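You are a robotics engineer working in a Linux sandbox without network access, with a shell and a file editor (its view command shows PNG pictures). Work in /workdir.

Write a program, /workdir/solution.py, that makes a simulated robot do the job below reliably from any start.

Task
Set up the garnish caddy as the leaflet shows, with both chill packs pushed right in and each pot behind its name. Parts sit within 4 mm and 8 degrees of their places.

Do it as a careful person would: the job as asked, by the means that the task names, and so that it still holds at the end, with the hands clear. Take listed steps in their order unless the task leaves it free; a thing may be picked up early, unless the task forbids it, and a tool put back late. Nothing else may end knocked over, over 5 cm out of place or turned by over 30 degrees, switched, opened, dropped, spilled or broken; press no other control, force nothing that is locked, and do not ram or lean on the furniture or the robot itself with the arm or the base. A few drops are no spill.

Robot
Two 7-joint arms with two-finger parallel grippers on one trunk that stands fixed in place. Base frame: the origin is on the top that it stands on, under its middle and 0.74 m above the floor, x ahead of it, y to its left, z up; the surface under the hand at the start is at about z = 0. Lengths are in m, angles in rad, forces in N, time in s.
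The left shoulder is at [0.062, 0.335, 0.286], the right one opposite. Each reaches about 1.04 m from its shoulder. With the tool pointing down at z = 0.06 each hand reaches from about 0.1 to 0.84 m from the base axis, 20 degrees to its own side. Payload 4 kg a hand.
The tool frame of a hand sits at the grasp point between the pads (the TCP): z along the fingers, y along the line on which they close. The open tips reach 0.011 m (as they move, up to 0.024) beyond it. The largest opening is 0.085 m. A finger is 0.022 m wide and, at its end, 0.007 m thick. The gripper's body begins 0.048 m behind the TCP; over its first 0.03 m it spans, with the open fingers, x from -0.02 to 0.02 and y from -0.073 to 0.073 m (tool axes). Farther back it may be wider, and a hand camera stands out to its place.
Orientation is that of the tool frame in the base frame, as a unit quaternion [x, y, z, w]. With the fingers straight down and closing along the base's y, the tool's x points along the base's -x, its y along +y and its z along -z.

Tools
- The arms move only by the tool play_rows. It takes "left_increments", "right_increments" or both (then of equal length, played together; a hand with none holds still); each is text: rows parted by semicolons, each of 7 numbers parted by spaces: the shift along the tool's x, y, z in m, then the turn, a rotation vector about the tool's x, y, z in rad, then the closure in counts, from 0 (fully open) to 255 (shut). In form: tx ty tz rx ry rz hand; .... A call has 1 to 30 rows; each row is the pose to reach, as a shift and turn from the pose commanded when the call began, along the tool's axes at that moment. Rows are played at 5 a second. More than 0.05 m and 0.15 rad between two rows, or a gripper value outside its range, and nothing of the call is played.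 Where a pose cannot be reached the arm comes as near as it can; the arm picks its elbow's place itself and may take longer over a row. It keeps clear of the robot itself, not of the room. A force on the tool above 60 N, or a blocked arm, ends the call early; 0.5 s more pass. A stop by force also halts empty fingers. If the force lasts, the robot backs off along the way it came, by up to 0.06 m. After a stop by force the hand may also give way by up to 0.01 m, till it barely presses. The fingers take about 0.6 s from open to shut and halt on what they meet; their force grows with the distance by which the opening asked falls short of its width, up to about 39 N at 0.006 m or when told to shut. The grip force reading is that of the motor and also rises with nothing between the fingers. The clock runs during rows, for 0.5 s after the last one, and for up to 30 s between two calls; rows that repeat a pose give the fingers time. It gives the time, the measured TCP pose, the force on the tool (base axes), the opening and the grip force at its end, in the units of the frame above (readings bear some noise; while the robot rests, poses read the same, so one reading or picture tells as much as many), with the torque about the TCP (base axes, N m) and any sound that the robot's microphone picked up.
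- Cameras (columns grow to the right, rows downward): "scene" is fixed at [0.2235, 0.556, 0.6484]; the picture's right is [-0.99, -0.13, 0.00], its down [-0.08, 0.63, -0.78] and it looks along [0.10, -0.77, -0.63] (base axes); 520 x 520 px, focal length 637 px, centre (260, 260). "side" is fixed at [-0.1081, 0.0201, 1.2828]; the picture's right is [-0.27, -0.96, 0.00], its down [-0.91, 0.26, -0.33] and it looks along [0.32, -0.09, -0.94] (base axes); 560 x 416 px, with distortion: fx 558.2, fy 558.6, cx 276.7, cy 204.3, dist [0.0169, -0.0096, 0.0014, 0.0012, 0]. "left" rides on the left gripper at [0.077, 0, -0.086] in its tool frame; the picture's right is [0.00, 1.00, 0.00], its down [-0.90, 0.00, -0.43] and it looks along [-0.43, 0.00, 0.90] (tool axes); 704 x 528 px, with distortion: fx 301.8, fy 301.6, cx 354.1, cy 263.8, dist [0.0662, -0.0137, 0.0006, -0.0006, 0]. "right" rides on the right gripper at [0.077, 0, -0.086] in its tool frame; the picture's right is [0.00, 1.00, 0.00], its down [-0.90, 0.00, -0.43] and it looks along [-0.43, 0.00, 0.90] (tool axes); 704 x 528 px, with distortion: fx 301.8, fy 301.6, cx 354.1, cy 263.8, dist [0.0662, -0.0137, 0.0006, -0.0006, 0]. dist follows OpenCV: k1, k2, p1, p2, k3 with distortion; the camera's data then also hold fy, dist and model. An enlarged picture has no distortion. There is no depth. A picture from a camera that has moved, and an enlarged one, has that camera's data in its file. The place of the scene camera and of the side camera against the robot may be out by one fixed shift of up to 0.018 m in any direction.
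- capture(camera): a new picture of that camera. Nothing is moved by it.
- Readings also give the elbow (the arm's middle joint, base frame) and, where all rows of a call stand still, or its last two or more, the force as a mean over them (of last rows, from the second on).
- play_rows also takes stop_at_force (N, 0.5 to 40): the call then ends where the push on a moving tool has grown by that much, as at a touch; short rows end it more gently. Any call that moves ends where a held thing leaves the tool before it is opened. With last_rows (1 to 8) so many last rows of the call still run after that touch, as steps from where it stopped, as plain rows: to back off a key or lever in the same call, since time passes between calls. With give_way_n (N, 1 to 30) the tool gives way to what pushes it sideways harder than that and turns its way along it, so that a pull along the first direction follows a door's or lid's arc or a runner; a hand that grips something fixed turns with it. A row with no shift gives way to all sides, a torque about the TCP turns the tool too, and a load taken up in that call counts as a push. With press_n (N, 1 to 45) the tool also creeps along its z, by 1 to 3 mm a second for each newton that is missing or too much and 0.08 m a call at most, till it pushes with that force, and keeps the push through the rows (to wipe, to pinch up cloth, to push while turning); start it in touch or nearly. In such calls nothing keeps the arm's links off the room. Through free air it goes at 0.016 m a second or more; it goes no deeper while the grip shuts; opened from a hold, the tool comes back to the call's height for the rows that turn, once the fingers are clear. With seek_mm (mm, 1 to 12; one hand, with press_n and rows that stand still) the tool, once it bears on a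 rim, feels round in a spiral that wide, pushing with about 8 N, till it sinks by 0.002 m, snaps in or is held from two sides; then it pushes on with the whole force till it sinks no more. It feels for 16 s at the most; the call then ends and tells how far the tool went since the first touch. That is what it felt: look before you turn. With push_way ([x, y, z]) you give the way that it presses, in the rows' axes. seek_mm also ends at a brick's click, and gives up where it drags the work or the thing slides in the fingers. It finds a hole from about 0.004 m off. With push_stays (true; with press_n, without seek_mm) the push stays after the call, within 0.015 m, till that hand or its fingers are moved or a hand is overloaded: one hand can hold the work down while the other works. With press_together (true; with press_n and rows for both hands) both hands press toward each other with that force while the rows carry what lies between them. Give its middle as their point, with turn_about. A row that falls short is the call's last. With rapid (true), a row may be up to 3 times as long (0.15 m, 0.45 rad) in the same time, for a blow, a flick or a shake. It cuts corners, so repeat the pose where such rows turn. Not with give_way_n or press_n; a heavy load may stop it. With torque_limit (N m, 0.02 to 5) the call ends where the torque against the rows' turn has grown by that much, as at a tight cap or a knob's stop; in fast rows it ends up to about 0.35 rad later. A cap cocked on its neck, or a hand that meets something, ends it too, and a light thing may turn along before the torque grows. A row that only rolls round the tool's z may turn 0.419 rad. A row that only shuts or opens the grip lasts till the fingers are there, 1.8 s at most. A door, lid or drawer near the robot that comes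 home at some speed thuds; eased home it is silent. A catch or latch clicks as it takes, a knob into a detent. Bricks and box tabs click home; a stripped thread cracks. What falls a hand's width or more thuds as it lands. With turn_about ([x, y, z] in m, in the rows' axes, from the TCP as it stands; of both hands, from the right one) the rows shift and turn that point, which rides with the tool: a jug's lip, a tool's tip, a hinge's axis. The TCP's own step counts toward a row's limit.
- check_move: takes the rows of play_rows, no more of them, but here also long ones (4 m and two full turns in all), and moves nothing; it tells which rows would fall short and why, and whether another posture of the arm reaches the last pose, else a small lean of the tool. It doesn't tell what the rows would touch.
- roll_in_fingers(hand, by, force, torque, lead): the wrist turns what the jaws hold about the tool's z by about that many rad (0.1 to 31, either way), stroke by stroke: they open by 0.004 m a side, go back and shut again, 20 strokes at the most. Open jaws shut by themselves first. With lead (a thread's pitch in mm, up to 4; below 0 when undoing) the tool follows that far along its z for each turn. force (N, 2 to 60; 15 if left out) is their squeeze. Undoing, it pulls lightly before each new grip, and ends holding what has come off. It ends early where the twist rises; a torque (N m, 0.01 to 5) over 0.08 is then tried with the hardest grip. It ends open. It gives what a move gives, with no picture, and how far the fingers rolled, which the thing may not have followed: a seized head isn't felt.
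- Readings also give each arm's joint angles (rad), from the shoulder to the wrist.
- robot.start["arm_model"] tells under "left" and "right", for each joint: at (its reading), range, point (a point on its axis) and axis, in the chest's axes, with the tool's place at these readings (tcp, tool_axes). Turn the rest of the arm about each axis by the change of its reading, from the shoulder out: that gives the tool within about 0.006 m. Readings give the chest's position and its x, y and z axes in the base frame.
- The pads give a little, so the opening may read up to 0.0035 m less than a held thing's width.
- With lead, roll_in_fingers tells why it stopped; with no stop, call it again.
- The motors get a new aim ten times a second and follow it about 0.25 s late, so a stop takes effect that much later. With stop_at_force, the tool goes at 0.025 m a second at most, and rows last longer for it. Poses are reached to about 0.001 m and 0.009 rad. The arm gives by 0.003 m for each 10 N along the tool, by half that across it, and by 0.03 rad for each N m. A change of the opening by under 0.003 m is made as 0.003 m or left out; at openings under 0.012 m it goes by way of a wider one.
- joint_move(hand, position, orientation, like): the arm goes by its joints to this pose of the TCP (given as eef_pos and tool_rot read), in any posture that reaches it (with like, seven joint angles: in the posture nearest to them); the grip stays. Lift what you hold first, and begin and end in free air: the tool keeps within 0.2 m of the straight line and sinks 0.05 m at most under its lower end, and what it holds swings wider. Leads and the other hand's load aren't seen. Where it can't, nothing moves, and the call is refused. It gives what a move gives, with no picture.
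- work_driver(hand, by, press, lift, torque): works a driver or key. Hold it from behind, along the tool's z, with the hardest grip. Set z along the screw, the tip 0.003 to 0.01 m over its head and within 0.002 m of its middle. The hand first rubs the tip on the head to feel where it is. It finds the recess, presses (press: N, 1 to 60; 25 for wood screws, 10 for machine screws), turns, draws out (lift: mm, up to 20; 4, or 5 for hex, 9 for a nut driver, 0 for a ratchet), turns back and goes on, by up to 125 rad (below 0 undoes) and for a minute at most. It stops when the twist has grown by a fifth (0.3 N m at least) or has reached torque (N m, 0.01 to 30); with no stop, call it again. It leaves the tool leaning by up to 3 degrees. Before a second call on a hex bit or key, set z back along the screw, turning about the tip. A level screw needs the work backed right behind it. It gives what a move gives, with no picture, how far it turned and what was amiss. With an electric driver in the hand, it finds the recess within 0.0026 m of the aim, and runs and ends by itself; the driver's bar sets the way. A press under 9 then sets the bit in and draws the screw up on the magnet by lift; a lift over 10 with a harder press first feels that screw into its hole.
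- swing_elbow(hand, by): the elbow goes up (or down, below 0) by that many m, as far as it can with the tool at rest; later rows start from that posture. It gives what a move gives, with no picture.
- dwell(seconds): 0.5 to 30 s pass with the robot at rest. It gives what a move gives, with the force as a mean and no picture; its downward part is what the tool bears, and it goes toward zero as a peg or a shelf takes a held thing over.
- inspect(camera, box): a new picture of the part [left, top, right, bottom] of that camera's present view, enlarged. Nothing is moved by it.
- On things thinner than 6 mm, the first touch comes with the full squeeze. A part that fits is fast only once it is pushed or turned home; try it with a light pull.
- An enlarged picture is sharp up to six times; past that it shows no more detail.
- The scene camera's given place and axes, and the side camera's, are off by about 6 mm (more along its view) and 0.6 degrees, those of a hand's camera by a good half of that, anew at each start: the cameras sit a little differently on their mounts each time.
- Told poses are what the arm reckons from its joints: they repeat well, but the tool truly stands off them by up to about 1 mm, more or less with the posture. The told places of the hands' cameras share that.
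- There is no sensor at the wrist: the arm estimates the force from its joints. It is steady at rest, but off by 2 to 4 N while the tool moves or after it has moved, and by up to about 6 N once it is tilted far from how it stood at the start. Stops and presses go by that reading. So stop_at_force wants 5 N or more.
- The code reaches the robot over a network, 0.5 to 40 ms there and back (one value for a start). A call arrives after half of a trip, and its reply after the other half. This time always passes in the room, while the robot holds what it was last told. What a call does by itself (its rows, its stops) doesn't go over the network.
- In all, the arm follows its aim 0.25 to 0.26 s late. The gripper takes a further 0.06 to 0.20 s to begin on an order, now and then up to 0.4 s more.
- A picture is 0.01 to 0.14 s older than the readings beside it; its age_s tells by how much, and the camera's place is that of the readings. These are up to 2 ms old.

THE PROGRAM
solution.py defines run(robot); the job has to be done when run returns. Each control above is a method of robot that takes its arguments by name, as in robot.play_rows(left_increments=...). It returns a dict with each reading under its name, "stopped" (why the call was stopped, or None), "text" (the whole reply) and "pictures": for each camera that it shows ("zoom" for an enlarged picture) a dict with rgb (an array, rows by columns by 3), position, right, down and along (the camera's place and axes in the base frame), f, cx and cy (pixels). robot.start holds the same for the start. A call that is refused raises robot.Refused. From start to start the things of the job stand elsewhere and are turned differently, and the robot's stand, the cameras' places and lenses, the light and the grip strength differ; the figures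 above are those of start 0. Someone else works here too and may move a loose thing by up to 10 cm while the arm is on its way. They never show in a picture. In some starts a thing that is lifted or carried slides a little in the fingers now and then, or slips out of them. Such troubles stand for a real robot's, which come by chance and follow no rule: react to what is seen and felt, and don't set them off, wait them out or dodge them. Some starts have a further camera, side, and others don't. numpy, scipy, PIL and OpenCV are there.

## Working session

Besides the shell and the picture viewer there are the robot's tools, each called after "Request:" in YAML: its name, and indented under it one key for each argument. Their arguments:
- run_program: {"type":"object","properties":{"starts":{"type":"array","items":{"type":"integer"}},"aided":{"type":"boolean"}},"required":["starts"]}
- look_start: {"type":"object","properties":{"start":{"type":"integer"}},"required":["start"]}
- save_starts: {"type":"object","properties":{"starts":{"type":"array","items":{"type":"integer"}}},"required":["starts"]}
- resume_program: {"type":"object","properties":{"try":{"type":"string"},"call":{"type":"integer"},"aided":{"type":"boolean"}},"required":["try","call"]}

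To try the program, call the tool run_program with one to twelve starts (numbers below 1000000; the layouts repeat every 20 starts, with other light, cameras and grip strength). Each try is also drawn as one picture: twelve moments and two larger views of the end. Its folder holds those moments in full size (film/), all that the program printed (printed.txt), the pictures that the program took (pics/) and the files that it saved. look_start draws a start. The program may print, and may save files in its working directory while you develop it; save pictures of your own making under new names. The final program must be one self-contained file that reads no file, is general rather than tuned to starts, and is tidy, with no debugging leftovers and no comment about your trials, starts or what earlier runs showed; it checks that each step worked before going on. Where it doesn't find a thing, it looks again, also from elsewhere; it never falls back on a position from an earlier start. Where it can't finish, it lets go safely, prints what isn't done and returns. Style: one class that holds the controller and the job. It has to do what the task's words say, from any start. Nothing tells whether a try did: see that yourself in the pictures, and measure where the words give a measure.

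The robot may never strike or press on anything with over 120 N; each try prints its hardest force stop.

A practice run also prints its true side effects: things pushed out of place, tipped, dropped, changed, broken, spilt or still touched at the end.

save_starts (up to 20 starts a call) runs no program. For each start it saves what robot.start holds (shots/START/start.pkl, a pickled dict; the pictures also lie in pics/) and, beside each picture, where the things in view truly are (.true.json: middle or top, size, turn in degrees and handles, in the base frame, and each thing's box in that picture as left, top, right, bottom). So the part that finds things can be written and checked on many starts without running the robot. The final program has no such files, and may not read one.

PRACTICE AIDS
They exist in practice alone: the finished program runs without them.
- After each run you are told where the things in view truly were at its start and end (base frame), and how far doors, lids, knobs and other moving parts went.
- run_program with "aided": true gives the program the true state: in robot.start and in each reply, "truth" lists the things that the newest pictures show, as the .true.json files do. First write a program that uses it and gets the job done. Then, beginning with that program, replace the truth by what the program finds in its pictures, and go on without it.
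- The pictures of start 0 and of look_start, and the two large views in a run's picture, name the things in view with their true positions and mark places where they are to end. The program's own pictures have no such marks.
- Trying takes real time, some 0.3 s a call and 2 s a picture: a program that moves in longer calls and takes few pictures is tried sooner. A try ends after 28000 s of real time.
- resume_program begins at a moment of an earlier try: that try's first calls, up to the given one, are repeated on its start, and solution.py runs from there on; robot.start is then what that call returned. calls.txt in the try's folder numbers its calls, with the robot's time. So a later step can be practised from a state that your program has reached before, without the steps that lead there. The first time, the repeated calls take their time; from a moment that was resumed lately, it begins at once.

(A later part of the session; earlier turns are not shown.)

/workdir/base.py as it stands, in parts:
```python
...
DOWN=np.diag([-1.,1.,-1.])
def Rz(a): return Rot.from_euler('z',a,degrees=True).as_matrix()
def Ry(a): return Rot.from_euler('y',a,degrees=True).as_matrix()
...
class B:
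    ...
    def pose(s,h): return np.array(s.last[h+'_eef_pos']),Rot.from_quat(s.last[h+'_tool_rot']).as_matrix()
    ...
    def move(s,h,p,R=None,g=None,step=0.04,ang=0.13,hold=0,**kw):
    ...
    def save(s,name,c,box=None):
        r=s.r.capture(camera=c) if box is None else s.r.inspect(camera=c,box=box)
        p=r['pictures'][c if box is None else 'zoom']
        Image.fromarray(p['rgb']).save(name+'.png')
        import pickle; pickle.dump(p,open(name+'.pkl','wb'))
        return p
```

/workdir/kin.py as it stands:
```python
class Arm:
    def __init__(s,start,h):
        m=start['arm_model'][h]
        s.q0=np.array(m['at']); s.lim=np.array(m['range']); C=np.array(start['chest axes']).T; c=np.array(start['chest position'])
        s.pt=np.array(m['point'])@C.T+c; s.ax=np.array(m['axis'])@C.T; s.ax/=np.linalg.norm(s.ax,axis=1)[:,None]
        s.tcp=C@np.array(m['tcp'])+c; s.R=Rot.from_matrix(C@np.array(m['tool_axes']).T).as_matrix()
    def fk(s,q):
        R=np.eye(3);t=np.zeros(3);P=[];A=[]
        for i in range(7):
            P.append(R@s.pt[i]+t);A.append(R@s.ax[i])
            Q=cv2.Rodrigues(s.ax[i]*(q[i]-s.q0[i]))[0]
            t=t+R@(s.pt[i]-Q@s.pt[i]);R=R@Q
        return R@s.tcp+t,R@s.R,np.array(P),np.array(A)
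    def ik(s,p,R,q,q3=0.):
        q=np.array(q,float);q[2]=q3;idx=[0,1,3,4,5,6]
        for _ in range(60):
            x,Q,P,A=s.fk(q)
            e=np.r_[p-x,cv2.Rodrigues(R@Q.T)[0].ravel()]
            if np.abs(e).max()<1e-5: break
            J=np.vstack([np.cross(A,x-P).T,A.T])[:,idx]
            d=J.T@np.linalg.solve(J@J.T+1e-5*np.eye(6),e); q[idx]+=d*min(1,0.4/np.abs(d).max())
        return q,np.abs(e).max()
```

View /workdir/tmp/m.png

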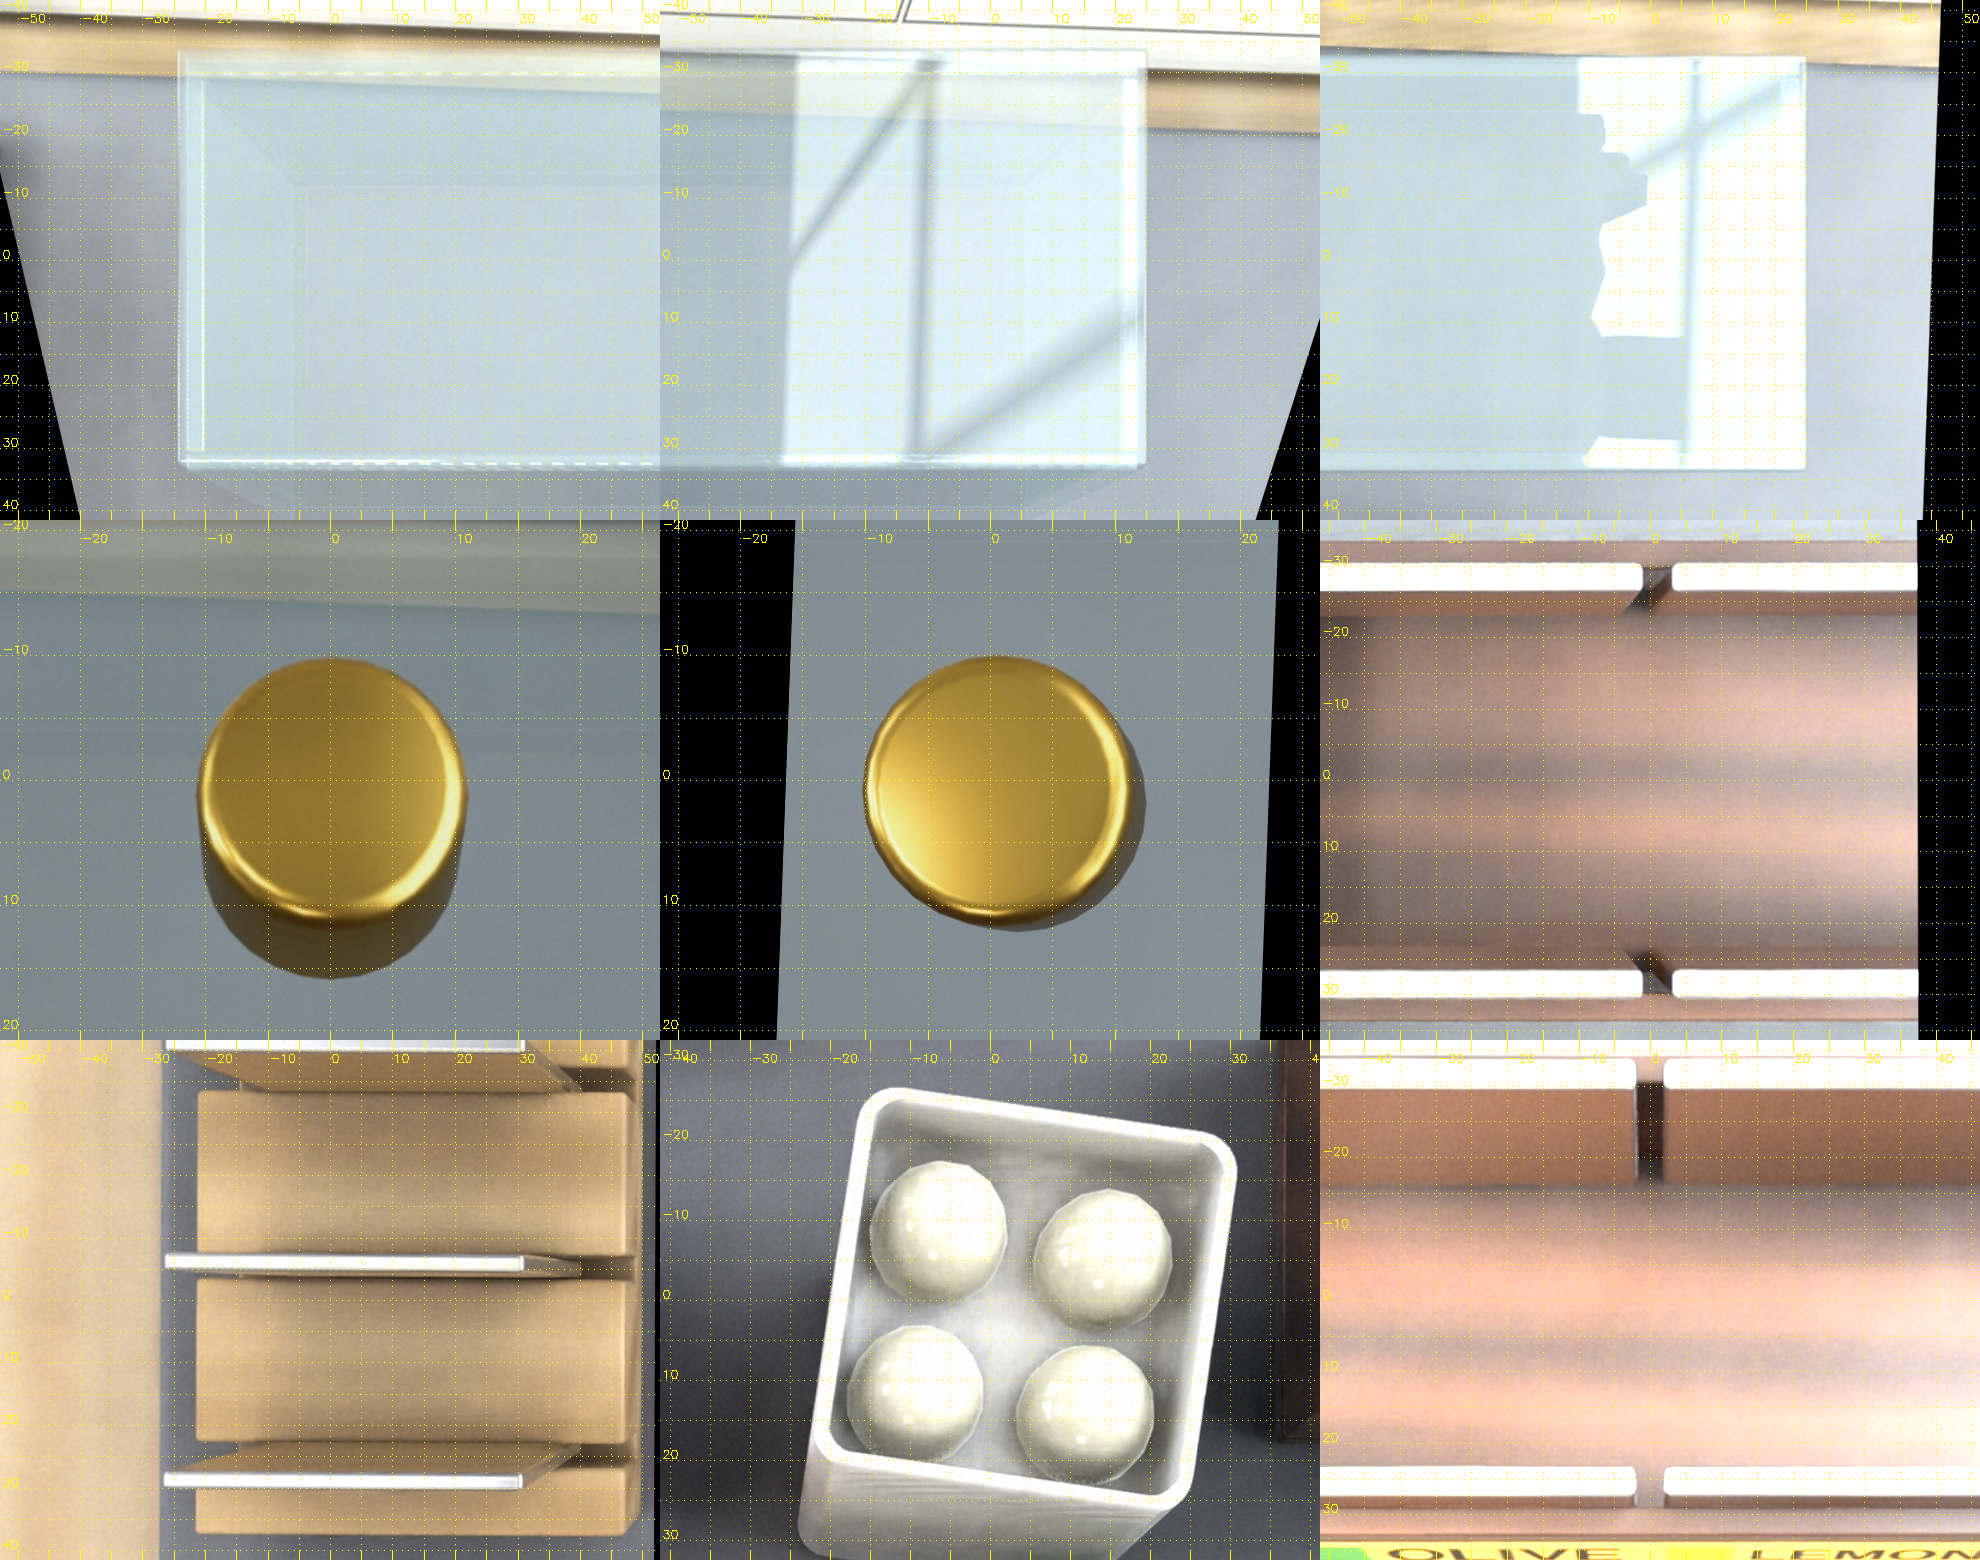

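```bash
cd /workdir; cat > e4.py <<'E'
import io,contextlib,pickle
def tip(w): return .024-(.05715-np.sqrt(.05715**2-(w/2-.0058)**2))
def run(robot):
    b=B(robot)
    A={h:Arm(robot.start,h) for h in('left','right')}
    log=open('log.txt','w')
    def P(*a): print(*a,file=log,flush=True)
    yawnow={}
    def jm(h,p,yaw,q3=0):
        R=Rz(yaw)@DOWN; sg=1 if h=='right' else -1
        hd=np.arctan2(p[1]+0.335*sg,p[0]-0.06)
        q,e=A[h].ik(np.array(p),R,[sg*hd,0.3,0,1.7,0,1.1,np.pi+sg*(np.radians(yaw)-hd)],q3)
        b.last=robot.joint_move(hand=h,position=list(p),orientation=Rot.from_matrix(R).as_quat().tolist(),like=q.tolist()); yawnow[h]=yaw
    def mv(h,p,yaw=None,tilt=0,g=None,hold=2,**kw):
        yaw=yawnow[h] if yaw is None else yaw
        if abs(yaw-yawnow[h])>150: mv(h,(np.array(p)+b.pose(h)[0])/2,(yaw+yawnow[h])/2,tilt,g,0)
        with contextlib.redirect_stdout(log): b.move(h,p,Rz(yaw)@Ry(tilt)@DOWN,g=g,hold=hold,**kw)
        yawnow[h]=yaw
        ex=[l for l in b.last['text'].split('\n') if not l.startswith(('left','right','chest','t:'))]
        if ex: P('   TEXT',ex)
    def unwrap(h,p,yaw):
        sg=1 if h=='right' else -1; hd=np.degrees(np.arctan2(p[1]+0.335*sg,p[0]-0.06))
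        q7=(180+sg*(yaw-hd)+180)%360-180
        return hd+sg*(q7-180),abs(q7)
    def best(h,p,yaws): return min((unwrap(h,p,y) for y in yaws),key=lambda a:a[1])[0]
    def truth(c='side'): return robot.capture(camera=c)['truth']
    def snap(h,name,kind):
        r=robot.capture(camera=h); p=r['pictures'][h]; p['tool']=b.pose(h); p['w']=r[h+'_width']; p['truth']=r['truth']; pickle.dump(p,open(name+'.pkl','wb')); Image.fromarray(p['rgb']).save(name+'.png')
        tp,R=b.pose(h); L=r['truth']['things'] if isinstance(r['truth'],dict) else r['truth']
        c=[t for t in L if t['name']==kind]
        if c:
            t=min(c,key=lambda t:np.linalg.norm(t['centre']-tp)); P('SNAP',name,'t',r['t'],t['centre'],t['yaw'],t['tilt'],'in tool',(R.T@(t['centre']-tp)*1000).round(1),'el',r[h+'_elbow']); return t
    def find(kind,near=None):
        L=[]
        for c in('side','scene'):
            T=truth(c); L+=[t for t in (T['things'] if isinstance(T,dict) else T) if t['name']==kind]
            if L and near is None: break
        return L[0] if near is None else min(L,key=lambda t:np.linalg.norm(np.array(t['centre'][:2])-near[:2]))
    park={'left':([0.4,0.36,0.33],90),'right':([0.5,-0.36,0.35],-90)}
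    for h in park: jm(h,*park[h])
    cad=np.array(find('garnish caddy')['centre'])+[0,.0226,0]; cx,cy=cad[:2]
    cnt=lambda w:int(np.clip((.0853-w)/.000335,0,255))
    def pick(h,kind,t,off,yaws,w,wopen,ztip,tag,lift):
        for _ in range(3):
            c=np.array(t['centre'])+Rz(t['yaw'])@off; y=best(h,c,[t['yaw']+a for a in yaws])
            mv(h,[c[0],c[1],.16],y,g=cnt(wopen)); t2=snap(h,tag+'_hover',kind)
            if np.linalg.norm(np.array(t2['centre'])-t['centre'])<.002: break
            P('MOVED',t,t2); t=t2
        z=ztip+tip(w); mv(h,[c[0],c[1],z+.04]); mv(h,[c[0],c[1],z],step=.01); snap(h,tag+'_open',kind)
        mv(h,[c[0],c[1],z],g=255,hold=3); snap(h,tag+'_shut',kind); mv(h,[c[0],c[1],z+lift],step=.02); snap(h,tag+'_lift',kind)
        return y-t['yaw'],z
    def drop(h,kind,x,y,yaw,z,zhi,zpre,wopen,tag):
        mv(h,[x,y,zhi],yaw,step=.03); snap(h,tag+'_over',kind); mv(h,[x,y,zpre],step=.01); mv(h,[x,y,zpre]); snap(h,tag+'_pre',kind)
        mv(h,[x,y,z-.002],step=.002,hold=0,stop_at_force=7); snap(h,tag+'_in',kind)
        p=b.pose(h)[0]; mv(h,p,g=cnt(wopen),hold=3); mv(h,[p[0],p[1],.17]); snap(h,tag+'_done',kind)
    # cup aside
    t=find('pick cup')
    if t['centre'][0]<cx and abs(t['centre'][1]-cy)<.14:
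        d,z=pick('right','pick cup',t,np.zeros(3),[-t['yaw'],180-t['yaw']],.029,.05,.035,'cupA',.09)
        drop('right','pick cup',cx+.11,cy-.17,yawnow['right'],z,z+.09,z+.01,.05,'cupA')
    for k,(near,u) in enumerate((([cx+.05,cy-.24],.0545),([cx-.09,cy-.24],-.0545))):
        t=find('chill pack',np.array(near)); h='right' if k==0 else 'left'
        if k==1: mv('right',*park['right'])
        d,z=pick(h,'chill pack',t,np.array([0,-.035,0]),[90,270],.024,.05,.014,f'pack{k}',.07)
        x0=cx-.0335-.078-.006; yy=cy-u; yaw=unwrap(h,[x0,yy],d-90)[0]
        mv(h,[x0,yy,z+.07],yaw,step=.03); snap(h,f'pack{k}_over','chill pack'); mv(h,[x0,yy,z+.0048],step=.01); mv(h,[x0,yy,z+.0048]); snap(h,f'pack{k}_pre','chill pack')
        mv(h,[x0+.02,yy,z+.0048],step=.002,hold=0,stop_at_force=7); snap(h,f'pack{k}_mouth','chill pack')
        mv(h,[x0+.055,yy,z+.0048],step=.004,hold=0,stop_at_force=7)
        mv(h,[x0+.072,yy,z+.0048],step=.001,hold=0,stop_at_force=7); snap(h,f'pack{k}_in','chill pack'); P(find('garnish caddy'))
        p=b.pose(h)[0]; mv(h,p,g=cnt(.045),hold=3); mv(h,[p[0]-.01,p[1],.17]); snap(h,f'pack{k}_done','chill pack')
    h='left'
    for k in range(3):
        t=find('divider',np.array([cx+.055+.035*k,cy+.22]))
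        d,z=pick(h,'divider',t,np.zeros(3),[90,270],.003,.02,.043,f'div{k}',.065)
        yy=cy+.0536*(k-1); drop(h,'divider',cx,yy,best(h,[cx,yy],[0,180]),z+.0206,z+.065,z+.056,.02,f'div{k}')
    for k,n in enumerate(['cherry','olive','lemon','onion']):
        t=find(n+' pot'); h='left' if np.hypot(t['centre'][0]-.06,t['centre'][1]-.335)>.24 else 'right'
        if h=='right': mv('left',*park['left'])
        ys=[0,180] if abs(np.sin(np.radians(t['yaw'])))<.7 else [90,270]
        if n!='cherry': ys=[a+90 for a in ys]
        d,z=pick(h,n+' pot',t,np.zeros(3),ys,.048,.066,.045,n,.085)
        yy=cy+.0536*(1.5-k); drop(h,n+' pot',cx,yy,best(h,[cx,yy],[90,270]),z+.0256,z+.085,z+.075,.066,n)
        if h=='right': mv('right',*park['right'])
    mv('left',*park['left']); h='right'
    t=find('pick cup'); d,z=pick(h,'pick cup',t,np.zeros(3),[90-t['yaw'],270-t['yaw']],.029,.05,.042,'cup',.09)
    drop(h,'pick cup',cx,cy-.14,-90,z+.004,z+.09,z+.03,.05,'cup')
    t=find('clear hood'); d,z=pick(h,'clear hood',t,np.zeros(3),[90,270],.021,.05,.054,'hood',.09)
    drop(h,'clear hood',cx,cy,unwrap(h,[cx,cy],d-90)[0],z+.0476,z+.09,z+.08,.05,'hood')
    mv(h,*park[h])
E
cat base.py kin.py e4.py > solution.py
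```

```text
(no output)
```

Request:
run_program:
  starts: [0]
  aided: true

```text
start 0: the program crashed; ended at 10 s after 6 calls; force stops 0; side effects: none; picture: runs/007_start0/film.png
truly, at the start (base frame, m): chill pack middle [0.275, -0.332, 0.02], turned -94.0 degrees; chill pack middle [0.393, -0.334, 0.02], turned -86.0 degrees; divider middle [0.415, 0.125, 0.039], turned 0.0 degrees; divider middle [0.45, 0.125, 0.039], turned 0.0 degrees; divider middle [0.485, 0.125, 0.039], turned 0.0 degrees; cherry pot middle [0.335, 0.145, 0.037], turned -80.0 degrees; olive pot middle [0.257, 0.042, 0.037], turned -56.0 degrees; lemon pot middle [0.243, 0.145, 0.037], turned -85.0 degrees; onion pot middle [0.33, 0.067, 0.037], turned -98.0 degrees; clear hood middle [0.467, -0.085, 0.042], turned -88.0 degrees; pick cup middle [0.25, -0.161, 0.046], turned 166.0 degrees; caddy leaflet middle [0.625, -0.105, 0.133], turned -90.0 degrees; garnish caddy middle [0.36, -0.118, 0.04], turned -90.0 degrees; grey prep board middle [0.355, -0.105, 0.006], turned -90.0 degrees; divider block middle [0.45, 0.125, 0.022], turned -90.0 degrees
truly, at the end (base frame, m): chill pack middle [0.275, -0.332, 0.02], turned -94.0 degrees; chill pack middle [0.393, -0.334, 0.02], turned -86.0 degrees; divider middle [0.415, 0.125, 0.039], turned 0.0 degrees; divider middle [0.45, 0.125, 0.039], turned 0.0 degrees; divider middle [0.485, 0.125, 0.039], turned 0.0 degrees; cherry pot middle [0.335, 0.145, 0.037], turned -80.0 degrees; olive pot middle [0.257, 0.042, 0.037], turned -56.0 degrees; lemon pot middle [0.243, 0.145, 0.037], turned -85.0 degrees; onion pot middle [0.33, 0.067, 0.037], turned -98.0 degrees; clear hood middle [0.467, -0.085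, 0.042], turned -88.0 degrees; pick cup middle [0.25, -0.161, 0.046], turned 166.0 degrees; garnish caddy middle [0.36, -0.118, 0.04], turned -90.0 degrees; grey prep board middle [0.355, -0.105, 0.006], turned -90.0 degrees; divider block middle [0.45, 0.125, 0.022], turned -90.0 degrees; caddy leaflet middle [0.625, -0.105, 0.133], turned -90.0 degrees
Traceback (most recent call last):
  File "solution.py", line 116, in run
    d,z=pick('right','pick cup',t,np.zeros(3),[-t['yaw'],180-t['yaw']],.029,.05,.035,'cupA',.09)
        ~~~~^^^^^^^^^^^^^^^^^^^^^^^^^^^^^^^^^^^^^^^^^^^^^^^^^^^^^^^^^^^^^^^^^^^^^^^^^^^^^^^^^^^^
  File "solution.py", line 103, in pick
    mv(h,[c[0],c[1],.16],y,g=cnt(wopen)); t2=snap(h,tag+'_hover',kind)
                                             ~~~~^^^^^^^^^^^^^^^^^^^^^
  File "solution.py", line 85, in snap
    r=robot.capture(camera=h); p=r['pictures'][h]; p['tool']=b.pose(h); p['w']=r[h+'_width']; p['truth']=r['truth']; pickle.dump(p,open(name+'.pkl','wb')); Image.fromarray(p['rgb']).save(name+'.png')
                                                                               ~^^^^^^^^^^^^
KeyError: 'right_width'
```

```bash
cd /workdir; sed -i "s/p\['w'\]=r\[h+'_width'\]/p['w']=b.last[h+'_width']/; s/'t',r\['t'\]/'t',b.last['t']/; s/'el',r\[h+'_elbow'\]/'el',b.last[h+'_elbow']/" e4.py; cat base.py kin.py e4.py > solution.py
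```

```text
(no output)
```

Request:
run_program:
  starts: [0]
  aided: true

```text
start 0: the program ran to its end; ended at 331 s after 259 calls; force stops 0; side effects: none; picture: runs/008_start0/film.png
truly, at the start (base frame, m): chill pack middle [0.275, -0.332, 0.02], turned -94.0 degrees; chill pack middle [0.393, -0.334, 0.02], turned -86.0 degrees; divider middle [0.415, 0.125, 0.039], turned 0.0 degrees; divider middle [0.45, 0.125, 0.039], turned 0.0 degrees; divider middle [0.485, 0.125, 0.039], turned 0.0 degrees; cherry pot middle [0.335, 0.145, 0.037], turned -80.0 degrees; olive pot middle [0.257, 0.042, 0.037], turned -56.0 degrees; lemon pot middle [0.243, 0.145, 0.037], turned -85.0 degrees; onion pot middle [0.33, 0.067, 0.037], turned -98.0 degrees; clear hood middle [0.467, -0.085, 0.042], turned -88.0 degrees; pick cup middle [0.25, -0.161, 0.046], turned 166.0 degrees; caddy leaflet middle [0.625, -0.105, 0.133], turned -90.0 degrees; garnish caddy middle [0.36, -0.118, 0.04], turned -90.0 degrees; grey prep board middle [0.355, -0.105, 0.006], turned -90.0 degrees; divider block middle [0.45, 0.125, 0.022], turned -90.0 degrees
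truly, at the end (base frame, m): chill pack middle [0.346, -0.04, 0.026], turned -90.0 degrees; chill pack middle [0.331, -0.149, 0.026], turned -90.0 degrees; divider middle [0.361, -0.148, 0.062], turned 90.0 degrees; divider middle [0.36, -0.095, 0.062], turned 90.0 degrees; divider middle [0.36, -0.042, 0.062], turned 90.0 degrees; cherry pot middle [0.36, -0.016, 0.065], turned -180.0 degrees; olive pot middle [0.359, -0.069, 0.065], turned -90.0 degrees; lemon pot middle [0.36, -0.122, 0.065], turned -90.0 degrees; onion pot middle [0.359, -0.175, 0.065], turned -90.0 degrees; clear hood middle [0.36, -0.095, 0.092], turned -90.0 degrees; pick cup middle [0.36, -0.234, 0.052], turned 165.0 degrees; caddy leaflet middle [0.625, -0.105, 0.133], turned -90.0 degrees; divider block middle [0.448, 0.125, 0.022], turned -90.0 degrees; garnish caddy middle [0.36, -0.118, 0.04], turned -90.0 degrees
```

```bash
cd /workdir; grep -E "SNAP|TEXT|MOVED|stop stopped|stop [^N]" runs/008_start0/log.txt | sed -e 's/ el \[.*//' -e 's/^move \(left\|right\) \[[^]]*\] ->//' | grep -vE "_hover|_open" | cut -c1-260
```

```text
SNAP cupA_shut t 15.0 [0.25, -0.161, 0.046] 166.0 0 in tool [-0.1  0.3 12.4]
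SNAP cupA_lift t 17.3 [0.249, -0.162, 0.136] 165.0 0 in tool [-0.5  0.3 11.9]
SNAP cupA_over t 20.4 [0.47, -0.265, 0.135] 166.0 1 in tool [-0.3 -0.4 12.6]
SNAP cupA_pre t 24.3 [0.47, -0.265, 0.056] 166.0 0 in tool [ 0.1  0.1 12.6]
SNAP cupA_in t 26.6 [0.47, -0.266, 0.046] 165.0 0 in tool [-0.5  0.4 12.3]
SNAP cupA_done t 30.2 [0.47, -0.266, 0.046] 165.0 0 in tool [-1.000e-01  3.000e-01  1.241e+02]
SNAP pack0_shut t 37.8 [0.393, -0.334, 0.02] -86.0 0 in tool [34.7 -0.7 17.5]
SNAP pack0_lift t 39.8 [0.393, -0.334, 0.09] -86.0 0 in tool [35.1  0.1 18.2]
SNAP pack0_over t 42.7 [0.276, -0.15, 0.088] -89.0 0 in tool [34.5 -0.4 18.1]
SNAP pack0_pre t 46.6 [0.278, -0.15, 0.025] -90.0 0 in tool [34.9  0.2 17.7]
SNAP pack0_mouth t 49.5 [0.297, -0.15, 0.026] -90.0 1 in tool [34.6  0.1 17.7]
 [ 0.2914 -0.15    0.0437] err [-6.1 -0.1  1.2] ang [-0.    0.11  0.11] F [-0.4, -2.0, 3.1] w 0.0239 38.9 stop stopped in row 9 (right hand): the force on the tool changed by as much as was asked; the commanded pose now lies on the row's line, as far along as 
   TEXT ["stopped in row 9 (right hand): the force on the tool changed by as much as was asked; the commanded pose now lies on the row's line, as far along as the tool got"]
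 [ 0.2955 -0.1496  0.0439] err [-19.    0.3   1.4] ang [-0.    0.11  0.11] F [-1.5, -1.5, 3.9] w 0.0239 39.0 stop stopped in row 7 (right hand): the force on the tool changed by as much as was asked; the commanded pose now lies on the row's line, as far along 
   TEXT ["stopped in row 7 (right hand): the force on the tool changed by as much as was asked; the commanded pose now lies on the row's line, as far along as the tool got"]
SNAP pack0_in t 54.1 [0.33, -0.149, 0.026] -90.0 0 in tool [34.5 -0.5 17.8]
SNAP pack0_done t 58.0 [0.331, -0.149, 0.026] -90.0 0 in tool [ 46.4  -1.9 143.7]
SNAP pack1_shut t 72.3 [0.275, -0.332, 0.02] -93.0 0 in tool [35.  -0.1 16.8]
SNAP pack1_lift t 74.4 [0.275, -0.331, 0.092] -94.0 0 in tool [34.7 -0.6 16.5]
SNAP pack1_over t 77.8 [0.278, -0.041, 0.091] -90.0 1 in tool [34.9 -0.6 16.3]
SNAP pack1_pre t 81.6 [0.278, -0.041, 0.026] -90.0 0 in tool [35.3 -0.7 16.5]
SNAP pack1_mouth t 84.6 [0.297, -0.041, 0.026] -90.0 0 in tool [34.7  0.  16.5]
 [ 0.3113 -0.0406  0.0431] err [-3.2  0.3  0.6] ang [-0.23  0.23  0.  ] F [-0.5, 1.2, 0.2] w 0.0239 39.2 stop stopped in row 17 (left hand): the force on the tool changed by as much as was asked; the commanded pose now lies on the row's line, as far along as t
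   TEXT ["stopped in row 17 (left hand): the force on the tool changed by as much as was asked; the commanded pose now lies on the row's line, as far along as the tool got"]
SNAP pack1_in t 91.7 [0.346, -0.04, 0.026] -90.0 0 in tool [34.8 -0.7 17. ]
SNAP pack1_done t 95.2 [0.346, -0.04, 0.026] -90.0 0 in tool [ 45.2  -0.5 143.4]
SNAP div0_shut t 104.5 [0.414, 0.125, 0.039] 0.0 0 in tool [-0.4  0.9 28.1]
SNAP div0_lift t 106.6 [0.414, 0.125, 0.103] 0.0 0 in tool [ 0.3  1.1 28.5]
SNAP div0_over t 110.5 [0.36, -0.148, 0.103] 90.0 0 in tool [ 0.1 -0.2 28.8]
SNAP div0_pre t 113.2 [0.359, -0.149, 0.094] 90.0 0 in tool [-0.2 -0.2 28. ]
 [ 0.3605 -0.149   0.0904] err [0.5 0.  5. ] ang [-0.34  0.34  0.11] F [-0.7, 0.9, 0.5] w 0.0029 33.9 stop stopped in row 19 (left hand): the force on the tool changed by as much as was asked; the commanded pose now lies on the row's line, as far along as the 
   TEXT ["stopped in row 19 (left hand): the force on the tool changed by as much as was asked; the commanded pose now lies on the row's line, as far along as the tool got"]
SNAP div0_in t 118.2 [0.36, -0.149, 0.062] 90.0 0 in tool [-0.3 -0.2 28.4]
SNAP div0_done t 121.3 [0.361, -0.148, 0.062] 90.0 0 in tool [ -0.   -1.9 107.5]
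SNAP div1_shut t 130.4 [0.449, 0.125, 0.039] 0.0 0 in tool [-0.2  1.  28.5]
SNAP div1_lift t 132.5 [0.448, 0.125, 0.103] 0.0 0 in tool [-0.2  0.5 28.3]
SNAP div1_over t 136.4 [0.359, -0.096, 0.102] 90.0 1 in tool [-0.8  0.1 28.7]
SNAP div1_pre t 139.0 [0.359, -0.096, 0.095] 90.0 0 in tool [-1.   0.2 28.2]
 [ 0.3603 -0.0955  0.0905] err [ 0.3 -0.1  5.1] ang [-0.   -0.34  0.46] F [0.7, 1.1, 1.2] w 0.0029 33.7 stop stopped in row 19 (left hand): the force on the tool changed by as much as was asked; the commanded pose now lies on the row's line, as far along as th
   TEXT ["stopped in row 19 (left hand): the force on the tool changed by as much as was asked; the commanded pose now lies on the row's line, as far along as the tool got"]
SNAP div1_in t 143.9 [0.36, -0.095, 0.062] 90.0 0 in tool [-0.5 -0.5 28.5]
SNAP div1_done t 146.9 [0.36, -0.095, 0.062] 90.0 0 in tool [  0.4  -0.3 108.4]
SNAP div2_shut t 156.8 [0.484, 0.125, 0.039] 0.0 0 in tool [-0.4  0.3 28.2]
SNAP div2_lift t 158.9 [0.483, 0.126, 0.103] 0.0 0 in tool [-0.9  0.3 28.2]
SNAP div2_over t 162.8 [0.359, -0.041, 0.104] 90.0 0 in tool [-1.3 -0.2 28. ]
SNAP div2_pre t 165.5 [0.36, -0.041, 0.095] 90.0 0 in tool [-0.4 -0.4 28.3]
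 [ 0.3603 -0.0423  0.0903] err [ 0.3 -0.5  4.9] ang [-0.   -0.23  0.  ] F [1.9, -0.3, -0.4] w 0.0029 33.9 stop stopped in row 19 (left hand): the force on the tool changed by as much as was asked; the commanded pose now lies on the row's line, as far along as 
   TEXT ["stopped in row 19 (left hand): the force on the tool changed by as much as was asked; the commanded pose now lies on the row's line, as far along as the tool got"]
SNAP div2_in t 170.1 [0.36, -0.042, 0.062] 90.0 0 in tool [-0.4 -0.3 28.3]
SNAP div2_done t 173.2 [0.36, -0.042, 0.062] 90.0 0 in tool [  0.    0.3 108. ]
SNAP cherry_shut t 180.9 [0.335, 0.146, 0.037] -80.0 0 in tool [ 0.1 -0.5 29.3]
SNAP cherry_lift t 183.2 [0.335, 0.146, 0.122] -80.0 0 in tool [ 0.3 -0.7 29.1]
SNAP cherry_over t 187.3 [0.359, -0.016, 0.121] 180.0 0 in tool [ 0.4  0.6 29.3]
SNAP cherry_pre t 190.0 [0.359, -0.016, 0.112] 180.0 0 in tool [ 0.6  0.8 29.1]
 [ 0.3603 -0.0157  0.0945] err [ 0.3 -0.7  4.9] ang [0.   0.16 0.08] F [1.0, 1.1, 1.4] w 0.0481 38.0 stop stopped in row 26 (left hand): the force on the tool changed by as much as was asked; the commanded pose now lies on the row's line, as far along as the t
   TEXT ["stopped in row 26 (left hand): the force on the tool changed by as much as was asked; the commanded pose now lies on the row's line, as far along as the tool got"]
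SNAP cherry_in t 196.3 [0.36, -0.016, 0.065] -180.0 0 in tool [ 0.3  0.2 29.5]
SNAP cherry_done t 199.4 [0.36, -0.016, 0.065] -180.0 0 in tool [  1.   -0.9 105.3]
SNAP olive_shut t 207.4 [0.257, 0.042, 0.037] -56.0 0 in tool [-0.5 -0.3 28.6]
SNAP olive_lift t 209.8 [0.257, 0.043, 0.122] -56.0 0 in tool [-0.8  0.3 29.2]
SNAP olive_over t 212.3 [0.359, -0.069, 0.123] -90.0 1 in tool [ 0.   1.  28.5]
SNAP olive_pre t 215.2 [0.36, -0.069, 0.112] -90.0 0 in tool [ 0.  -0.1 28.7]
 [ 0.3595 -0.0687  0.0941] err [-0.5 -0.1  4.5] ang [-0.08 -0.08  0.16] F [0.4, 0.7, 2.2] w 0.0481 39.0 stop stopped in row 26 (left hand): the force on the tool changed by as much as was asked; the commanded pose now lies on the row's line, as far along as th
   TEXT ["stopped in row 26 (left hand): the force on the tool changed by as much as was asked; the commanded pose now lies on the row's line, as far along as the tool got"]
SNAP olive_in t 221.5 [0.359, -0.069, 0.065] -90.0 0 in tool [ 0.3  0.5 29.1]
SNAP olive_done t 224.6 [0.359, -0.069, 0.065] -90.0 0 in tool [  0.8   0.3 104.8]
SNAP lemon_shut t 233.2 [0.243, 0.145, 0.037] -85.0 0 in tool [-0.3  0.4 29. ]
SNAP lemon_lift t 235.4 [0.242, 0.145, 0.122] -85.0 1 in tool [-0.1  0.9 29.4]
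SNAP lemon_over t 238.8 [0.359, -0.122, 0.121] -90.0 0 in tool [-0.3  0.9 29.3]
SNAP lemon_pre t 241.4 [0.36, -0.123, 0.111] -90.0 1 in tool [ 0.4  0.2 29.8]
 [ 0.3601 -0.1229  0.0945] err [ 0.1 -0.7  4.9] ang [0.08 0.08 0.  ] F [-1.1, 0.4, 0.2] w 0.0481 38.7 stop stopped in row 26 (left hand): the force on the tool changed by as much as was asked; the commanded pose now lies on the row's line, as far along as the 
   TEXT ["stopped in row 26 (left hand): the force on the tool changed by as much as was asked; the commanded pose now lies on the row's line, as far along as the tool got"]
SNAP lemon_in t 247.6 [0.36, -0.123, 0.065] -90.0 0 in tool [ 0.1  0.1 29.5]
SNAP lemon_done t 250.6 [0.36, -0.122, 0.065] -90.0 0 in tool [ -1.1  -0.5 105. ]
SNAP onion_shut t 258.9 [0.33, 0.068, 0.037] -98.0 0 in tool [-1.2  0.3 29.5]
SNAP onion_lift t 261.2 [0.329, 0.068, 0.121] -98.0 0 in tool [-0.9  0.5 29.2]
SNAP onion_over t 264.3 [0.36, -0.175, 0.122] -90.0 0 in tool [-0.7  0.5 29.6]
SNAP onion_pre t 267.1 [0.359, -0.176, 0.111] -90.0 1 in tool [-0.5  0.8 29.7]
 [ 0.3599 -0.1759  0.0947] err [-0.1 -0.1  5.1] ang [-0.08  0.08  0.  ] F [-0.2, 0.8, 0.1] w 0.0481 38.7 stop stopped in row 26 (left hand): the force on the tool changed by as much as was asked; the commanded pose now lies on the row's line, as far along as t
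   TEXT ["stopped in row 26 (left hand): the force on the tool changed by as much as was asked; the commanded pose now lies on the row's line, as far along as the tool got"]
SNAP onion_in t 273.3 [0.359, -0.175, 0.065] -90.0 0 in tool [-0.9  0.9 29.7]
SNAP onion_done t 276.3 [0.359, -0.175, 0.065] -90.0 0 in tool [ -0.7   0.5 105.4]
SNAP cup_shut t 288.0 [0.47, -0.265, 0.046] 166.0 1 in tool [ 0.8 -0.4 19.8]
SNAP cup_lift t 290.3 [0.47, -0.265, 0.135] 165.0 1 in tool [ 1.   0.2 19.5]
SNAP cup_over t 292.4 [0.36, -0.234, 0.136] 165.0 1 in tool [ 1.2  0.  19.2]
SNAP cup_pre t 296.0 [0.36, -0.234, 0.075] 166.0 1 in tool [ 1.3 -0.2 20.2]
 [ 0.3596 -0.2355  0.0717] err [-0.4 -0.1  4.4] ang [-0.08  0.24 -0.  ] F [0.7, -2.3, 1.6] w 0.0291 38.9 stop stopped in row 14 (right hand): the force on the tool changed by as much as was asked; the commanded pose now lies on the row's line, as far along as 
   TEXT ["stopped in row 14 (right hand): the force on the tool changed by as much as was asked; the commanded pose now lies on the row's line, as far along as the tool got"]
SNAP cup_in t 299.9 [0.36, -0.235, 0.052] 165.0 1 in tool [ 0.5  0.5 19.7]
SNAP cup_done t 303.1 [0.36, -0.234, 0.052] 165.0 0 in tool [  2.3   0.6 118.2]
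SNAP hood_shut t 312.1 [0.467, -0.085, 0.041] -88.0 0 in tool [-0.2 -0.2 37.1]
SNAP hood_lift t 314.5 [0.466, -0.085, 0.131] -88.0 1 in tool [-0.5  0.  36.3]
SNAP hood_over t 316.6 [0.36, -0.096, 0.131] -90.0 0 in tool [ 0.4  0.4 37.1]
SNAP hood_pre t 319.4 [0.36, -0.096, 0.121] -90.0 0 in tool [ 0.1  0.3 36.6]
 [ 0.3601 -0.0952  0.1283] err [0.1 0.2 4.9] ang [ 0.23  0.11 -0.23] F [0.6, -1.9, -0.8] w 0.0221 38.4 stop stopped in row 18 (right hand): the force on the tool changed by as much as was asked; the commanded pose now lies on the row's line, as far along as th
   TEXT ["stopped in row 18 (right hand): the force on the tool changed by as much as was asked; the commanded pose now lies on the row's line, as far along as the tool got"]
SNAP hood_in t 324.1 [0.36, -0.095, 0.092] -90.0 0 in tool [-0.  -0.1 36.3]
SNAP hood_done t 327.1 [0.36, -0.095, 0.092] -90.0 0 in tool [-0.5 -0.1 78.4]
```

View /workdir/runs/008_start0/film.png

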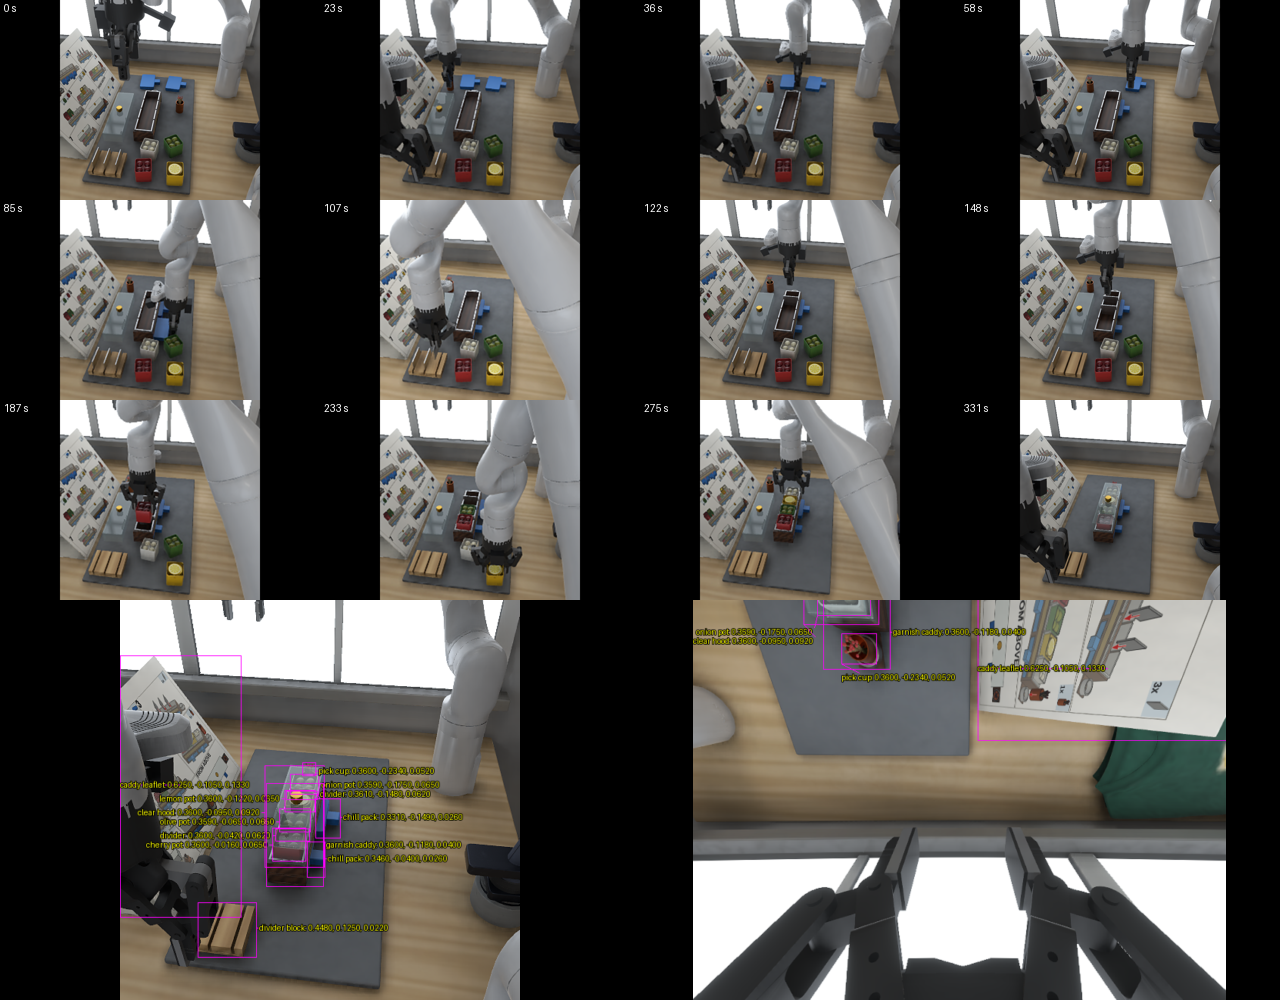

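```bash
cd /workdir; sed -i "s/z+.0048/z+.0068/g; s/z+.0206/z+.023/; s/z+.0256/z+.028/; s/z+.004,z+.09/z+.006,z+.09/; s/z+.0476/z+.05/" e4.py
sed -i "s/mv(h,\[x0+.072,yy,z+.0068\],step=.001,hold=0,stop_at_force=7)/mv(h,[x0+.076,yy,z+.0068],step=.001,hold=0,stop_at_force=14)/" e4.py
python3 - <<'E'
s=open('/workdir/e4.py').read()
s=s.replace("""        tp,R=b.pose(h); L=""","""        tp,R=b.pose(h); P('W',b.last[h+'_width']); L=""")
s=s.replace("    def mv(h,p,yaw=None","    def mv(h,p,yaw=None")
open('/workdir/e4.py','w').write(s)
E
cat base.py kin.py e4.py > solution.py
```

```text
(no output)
```

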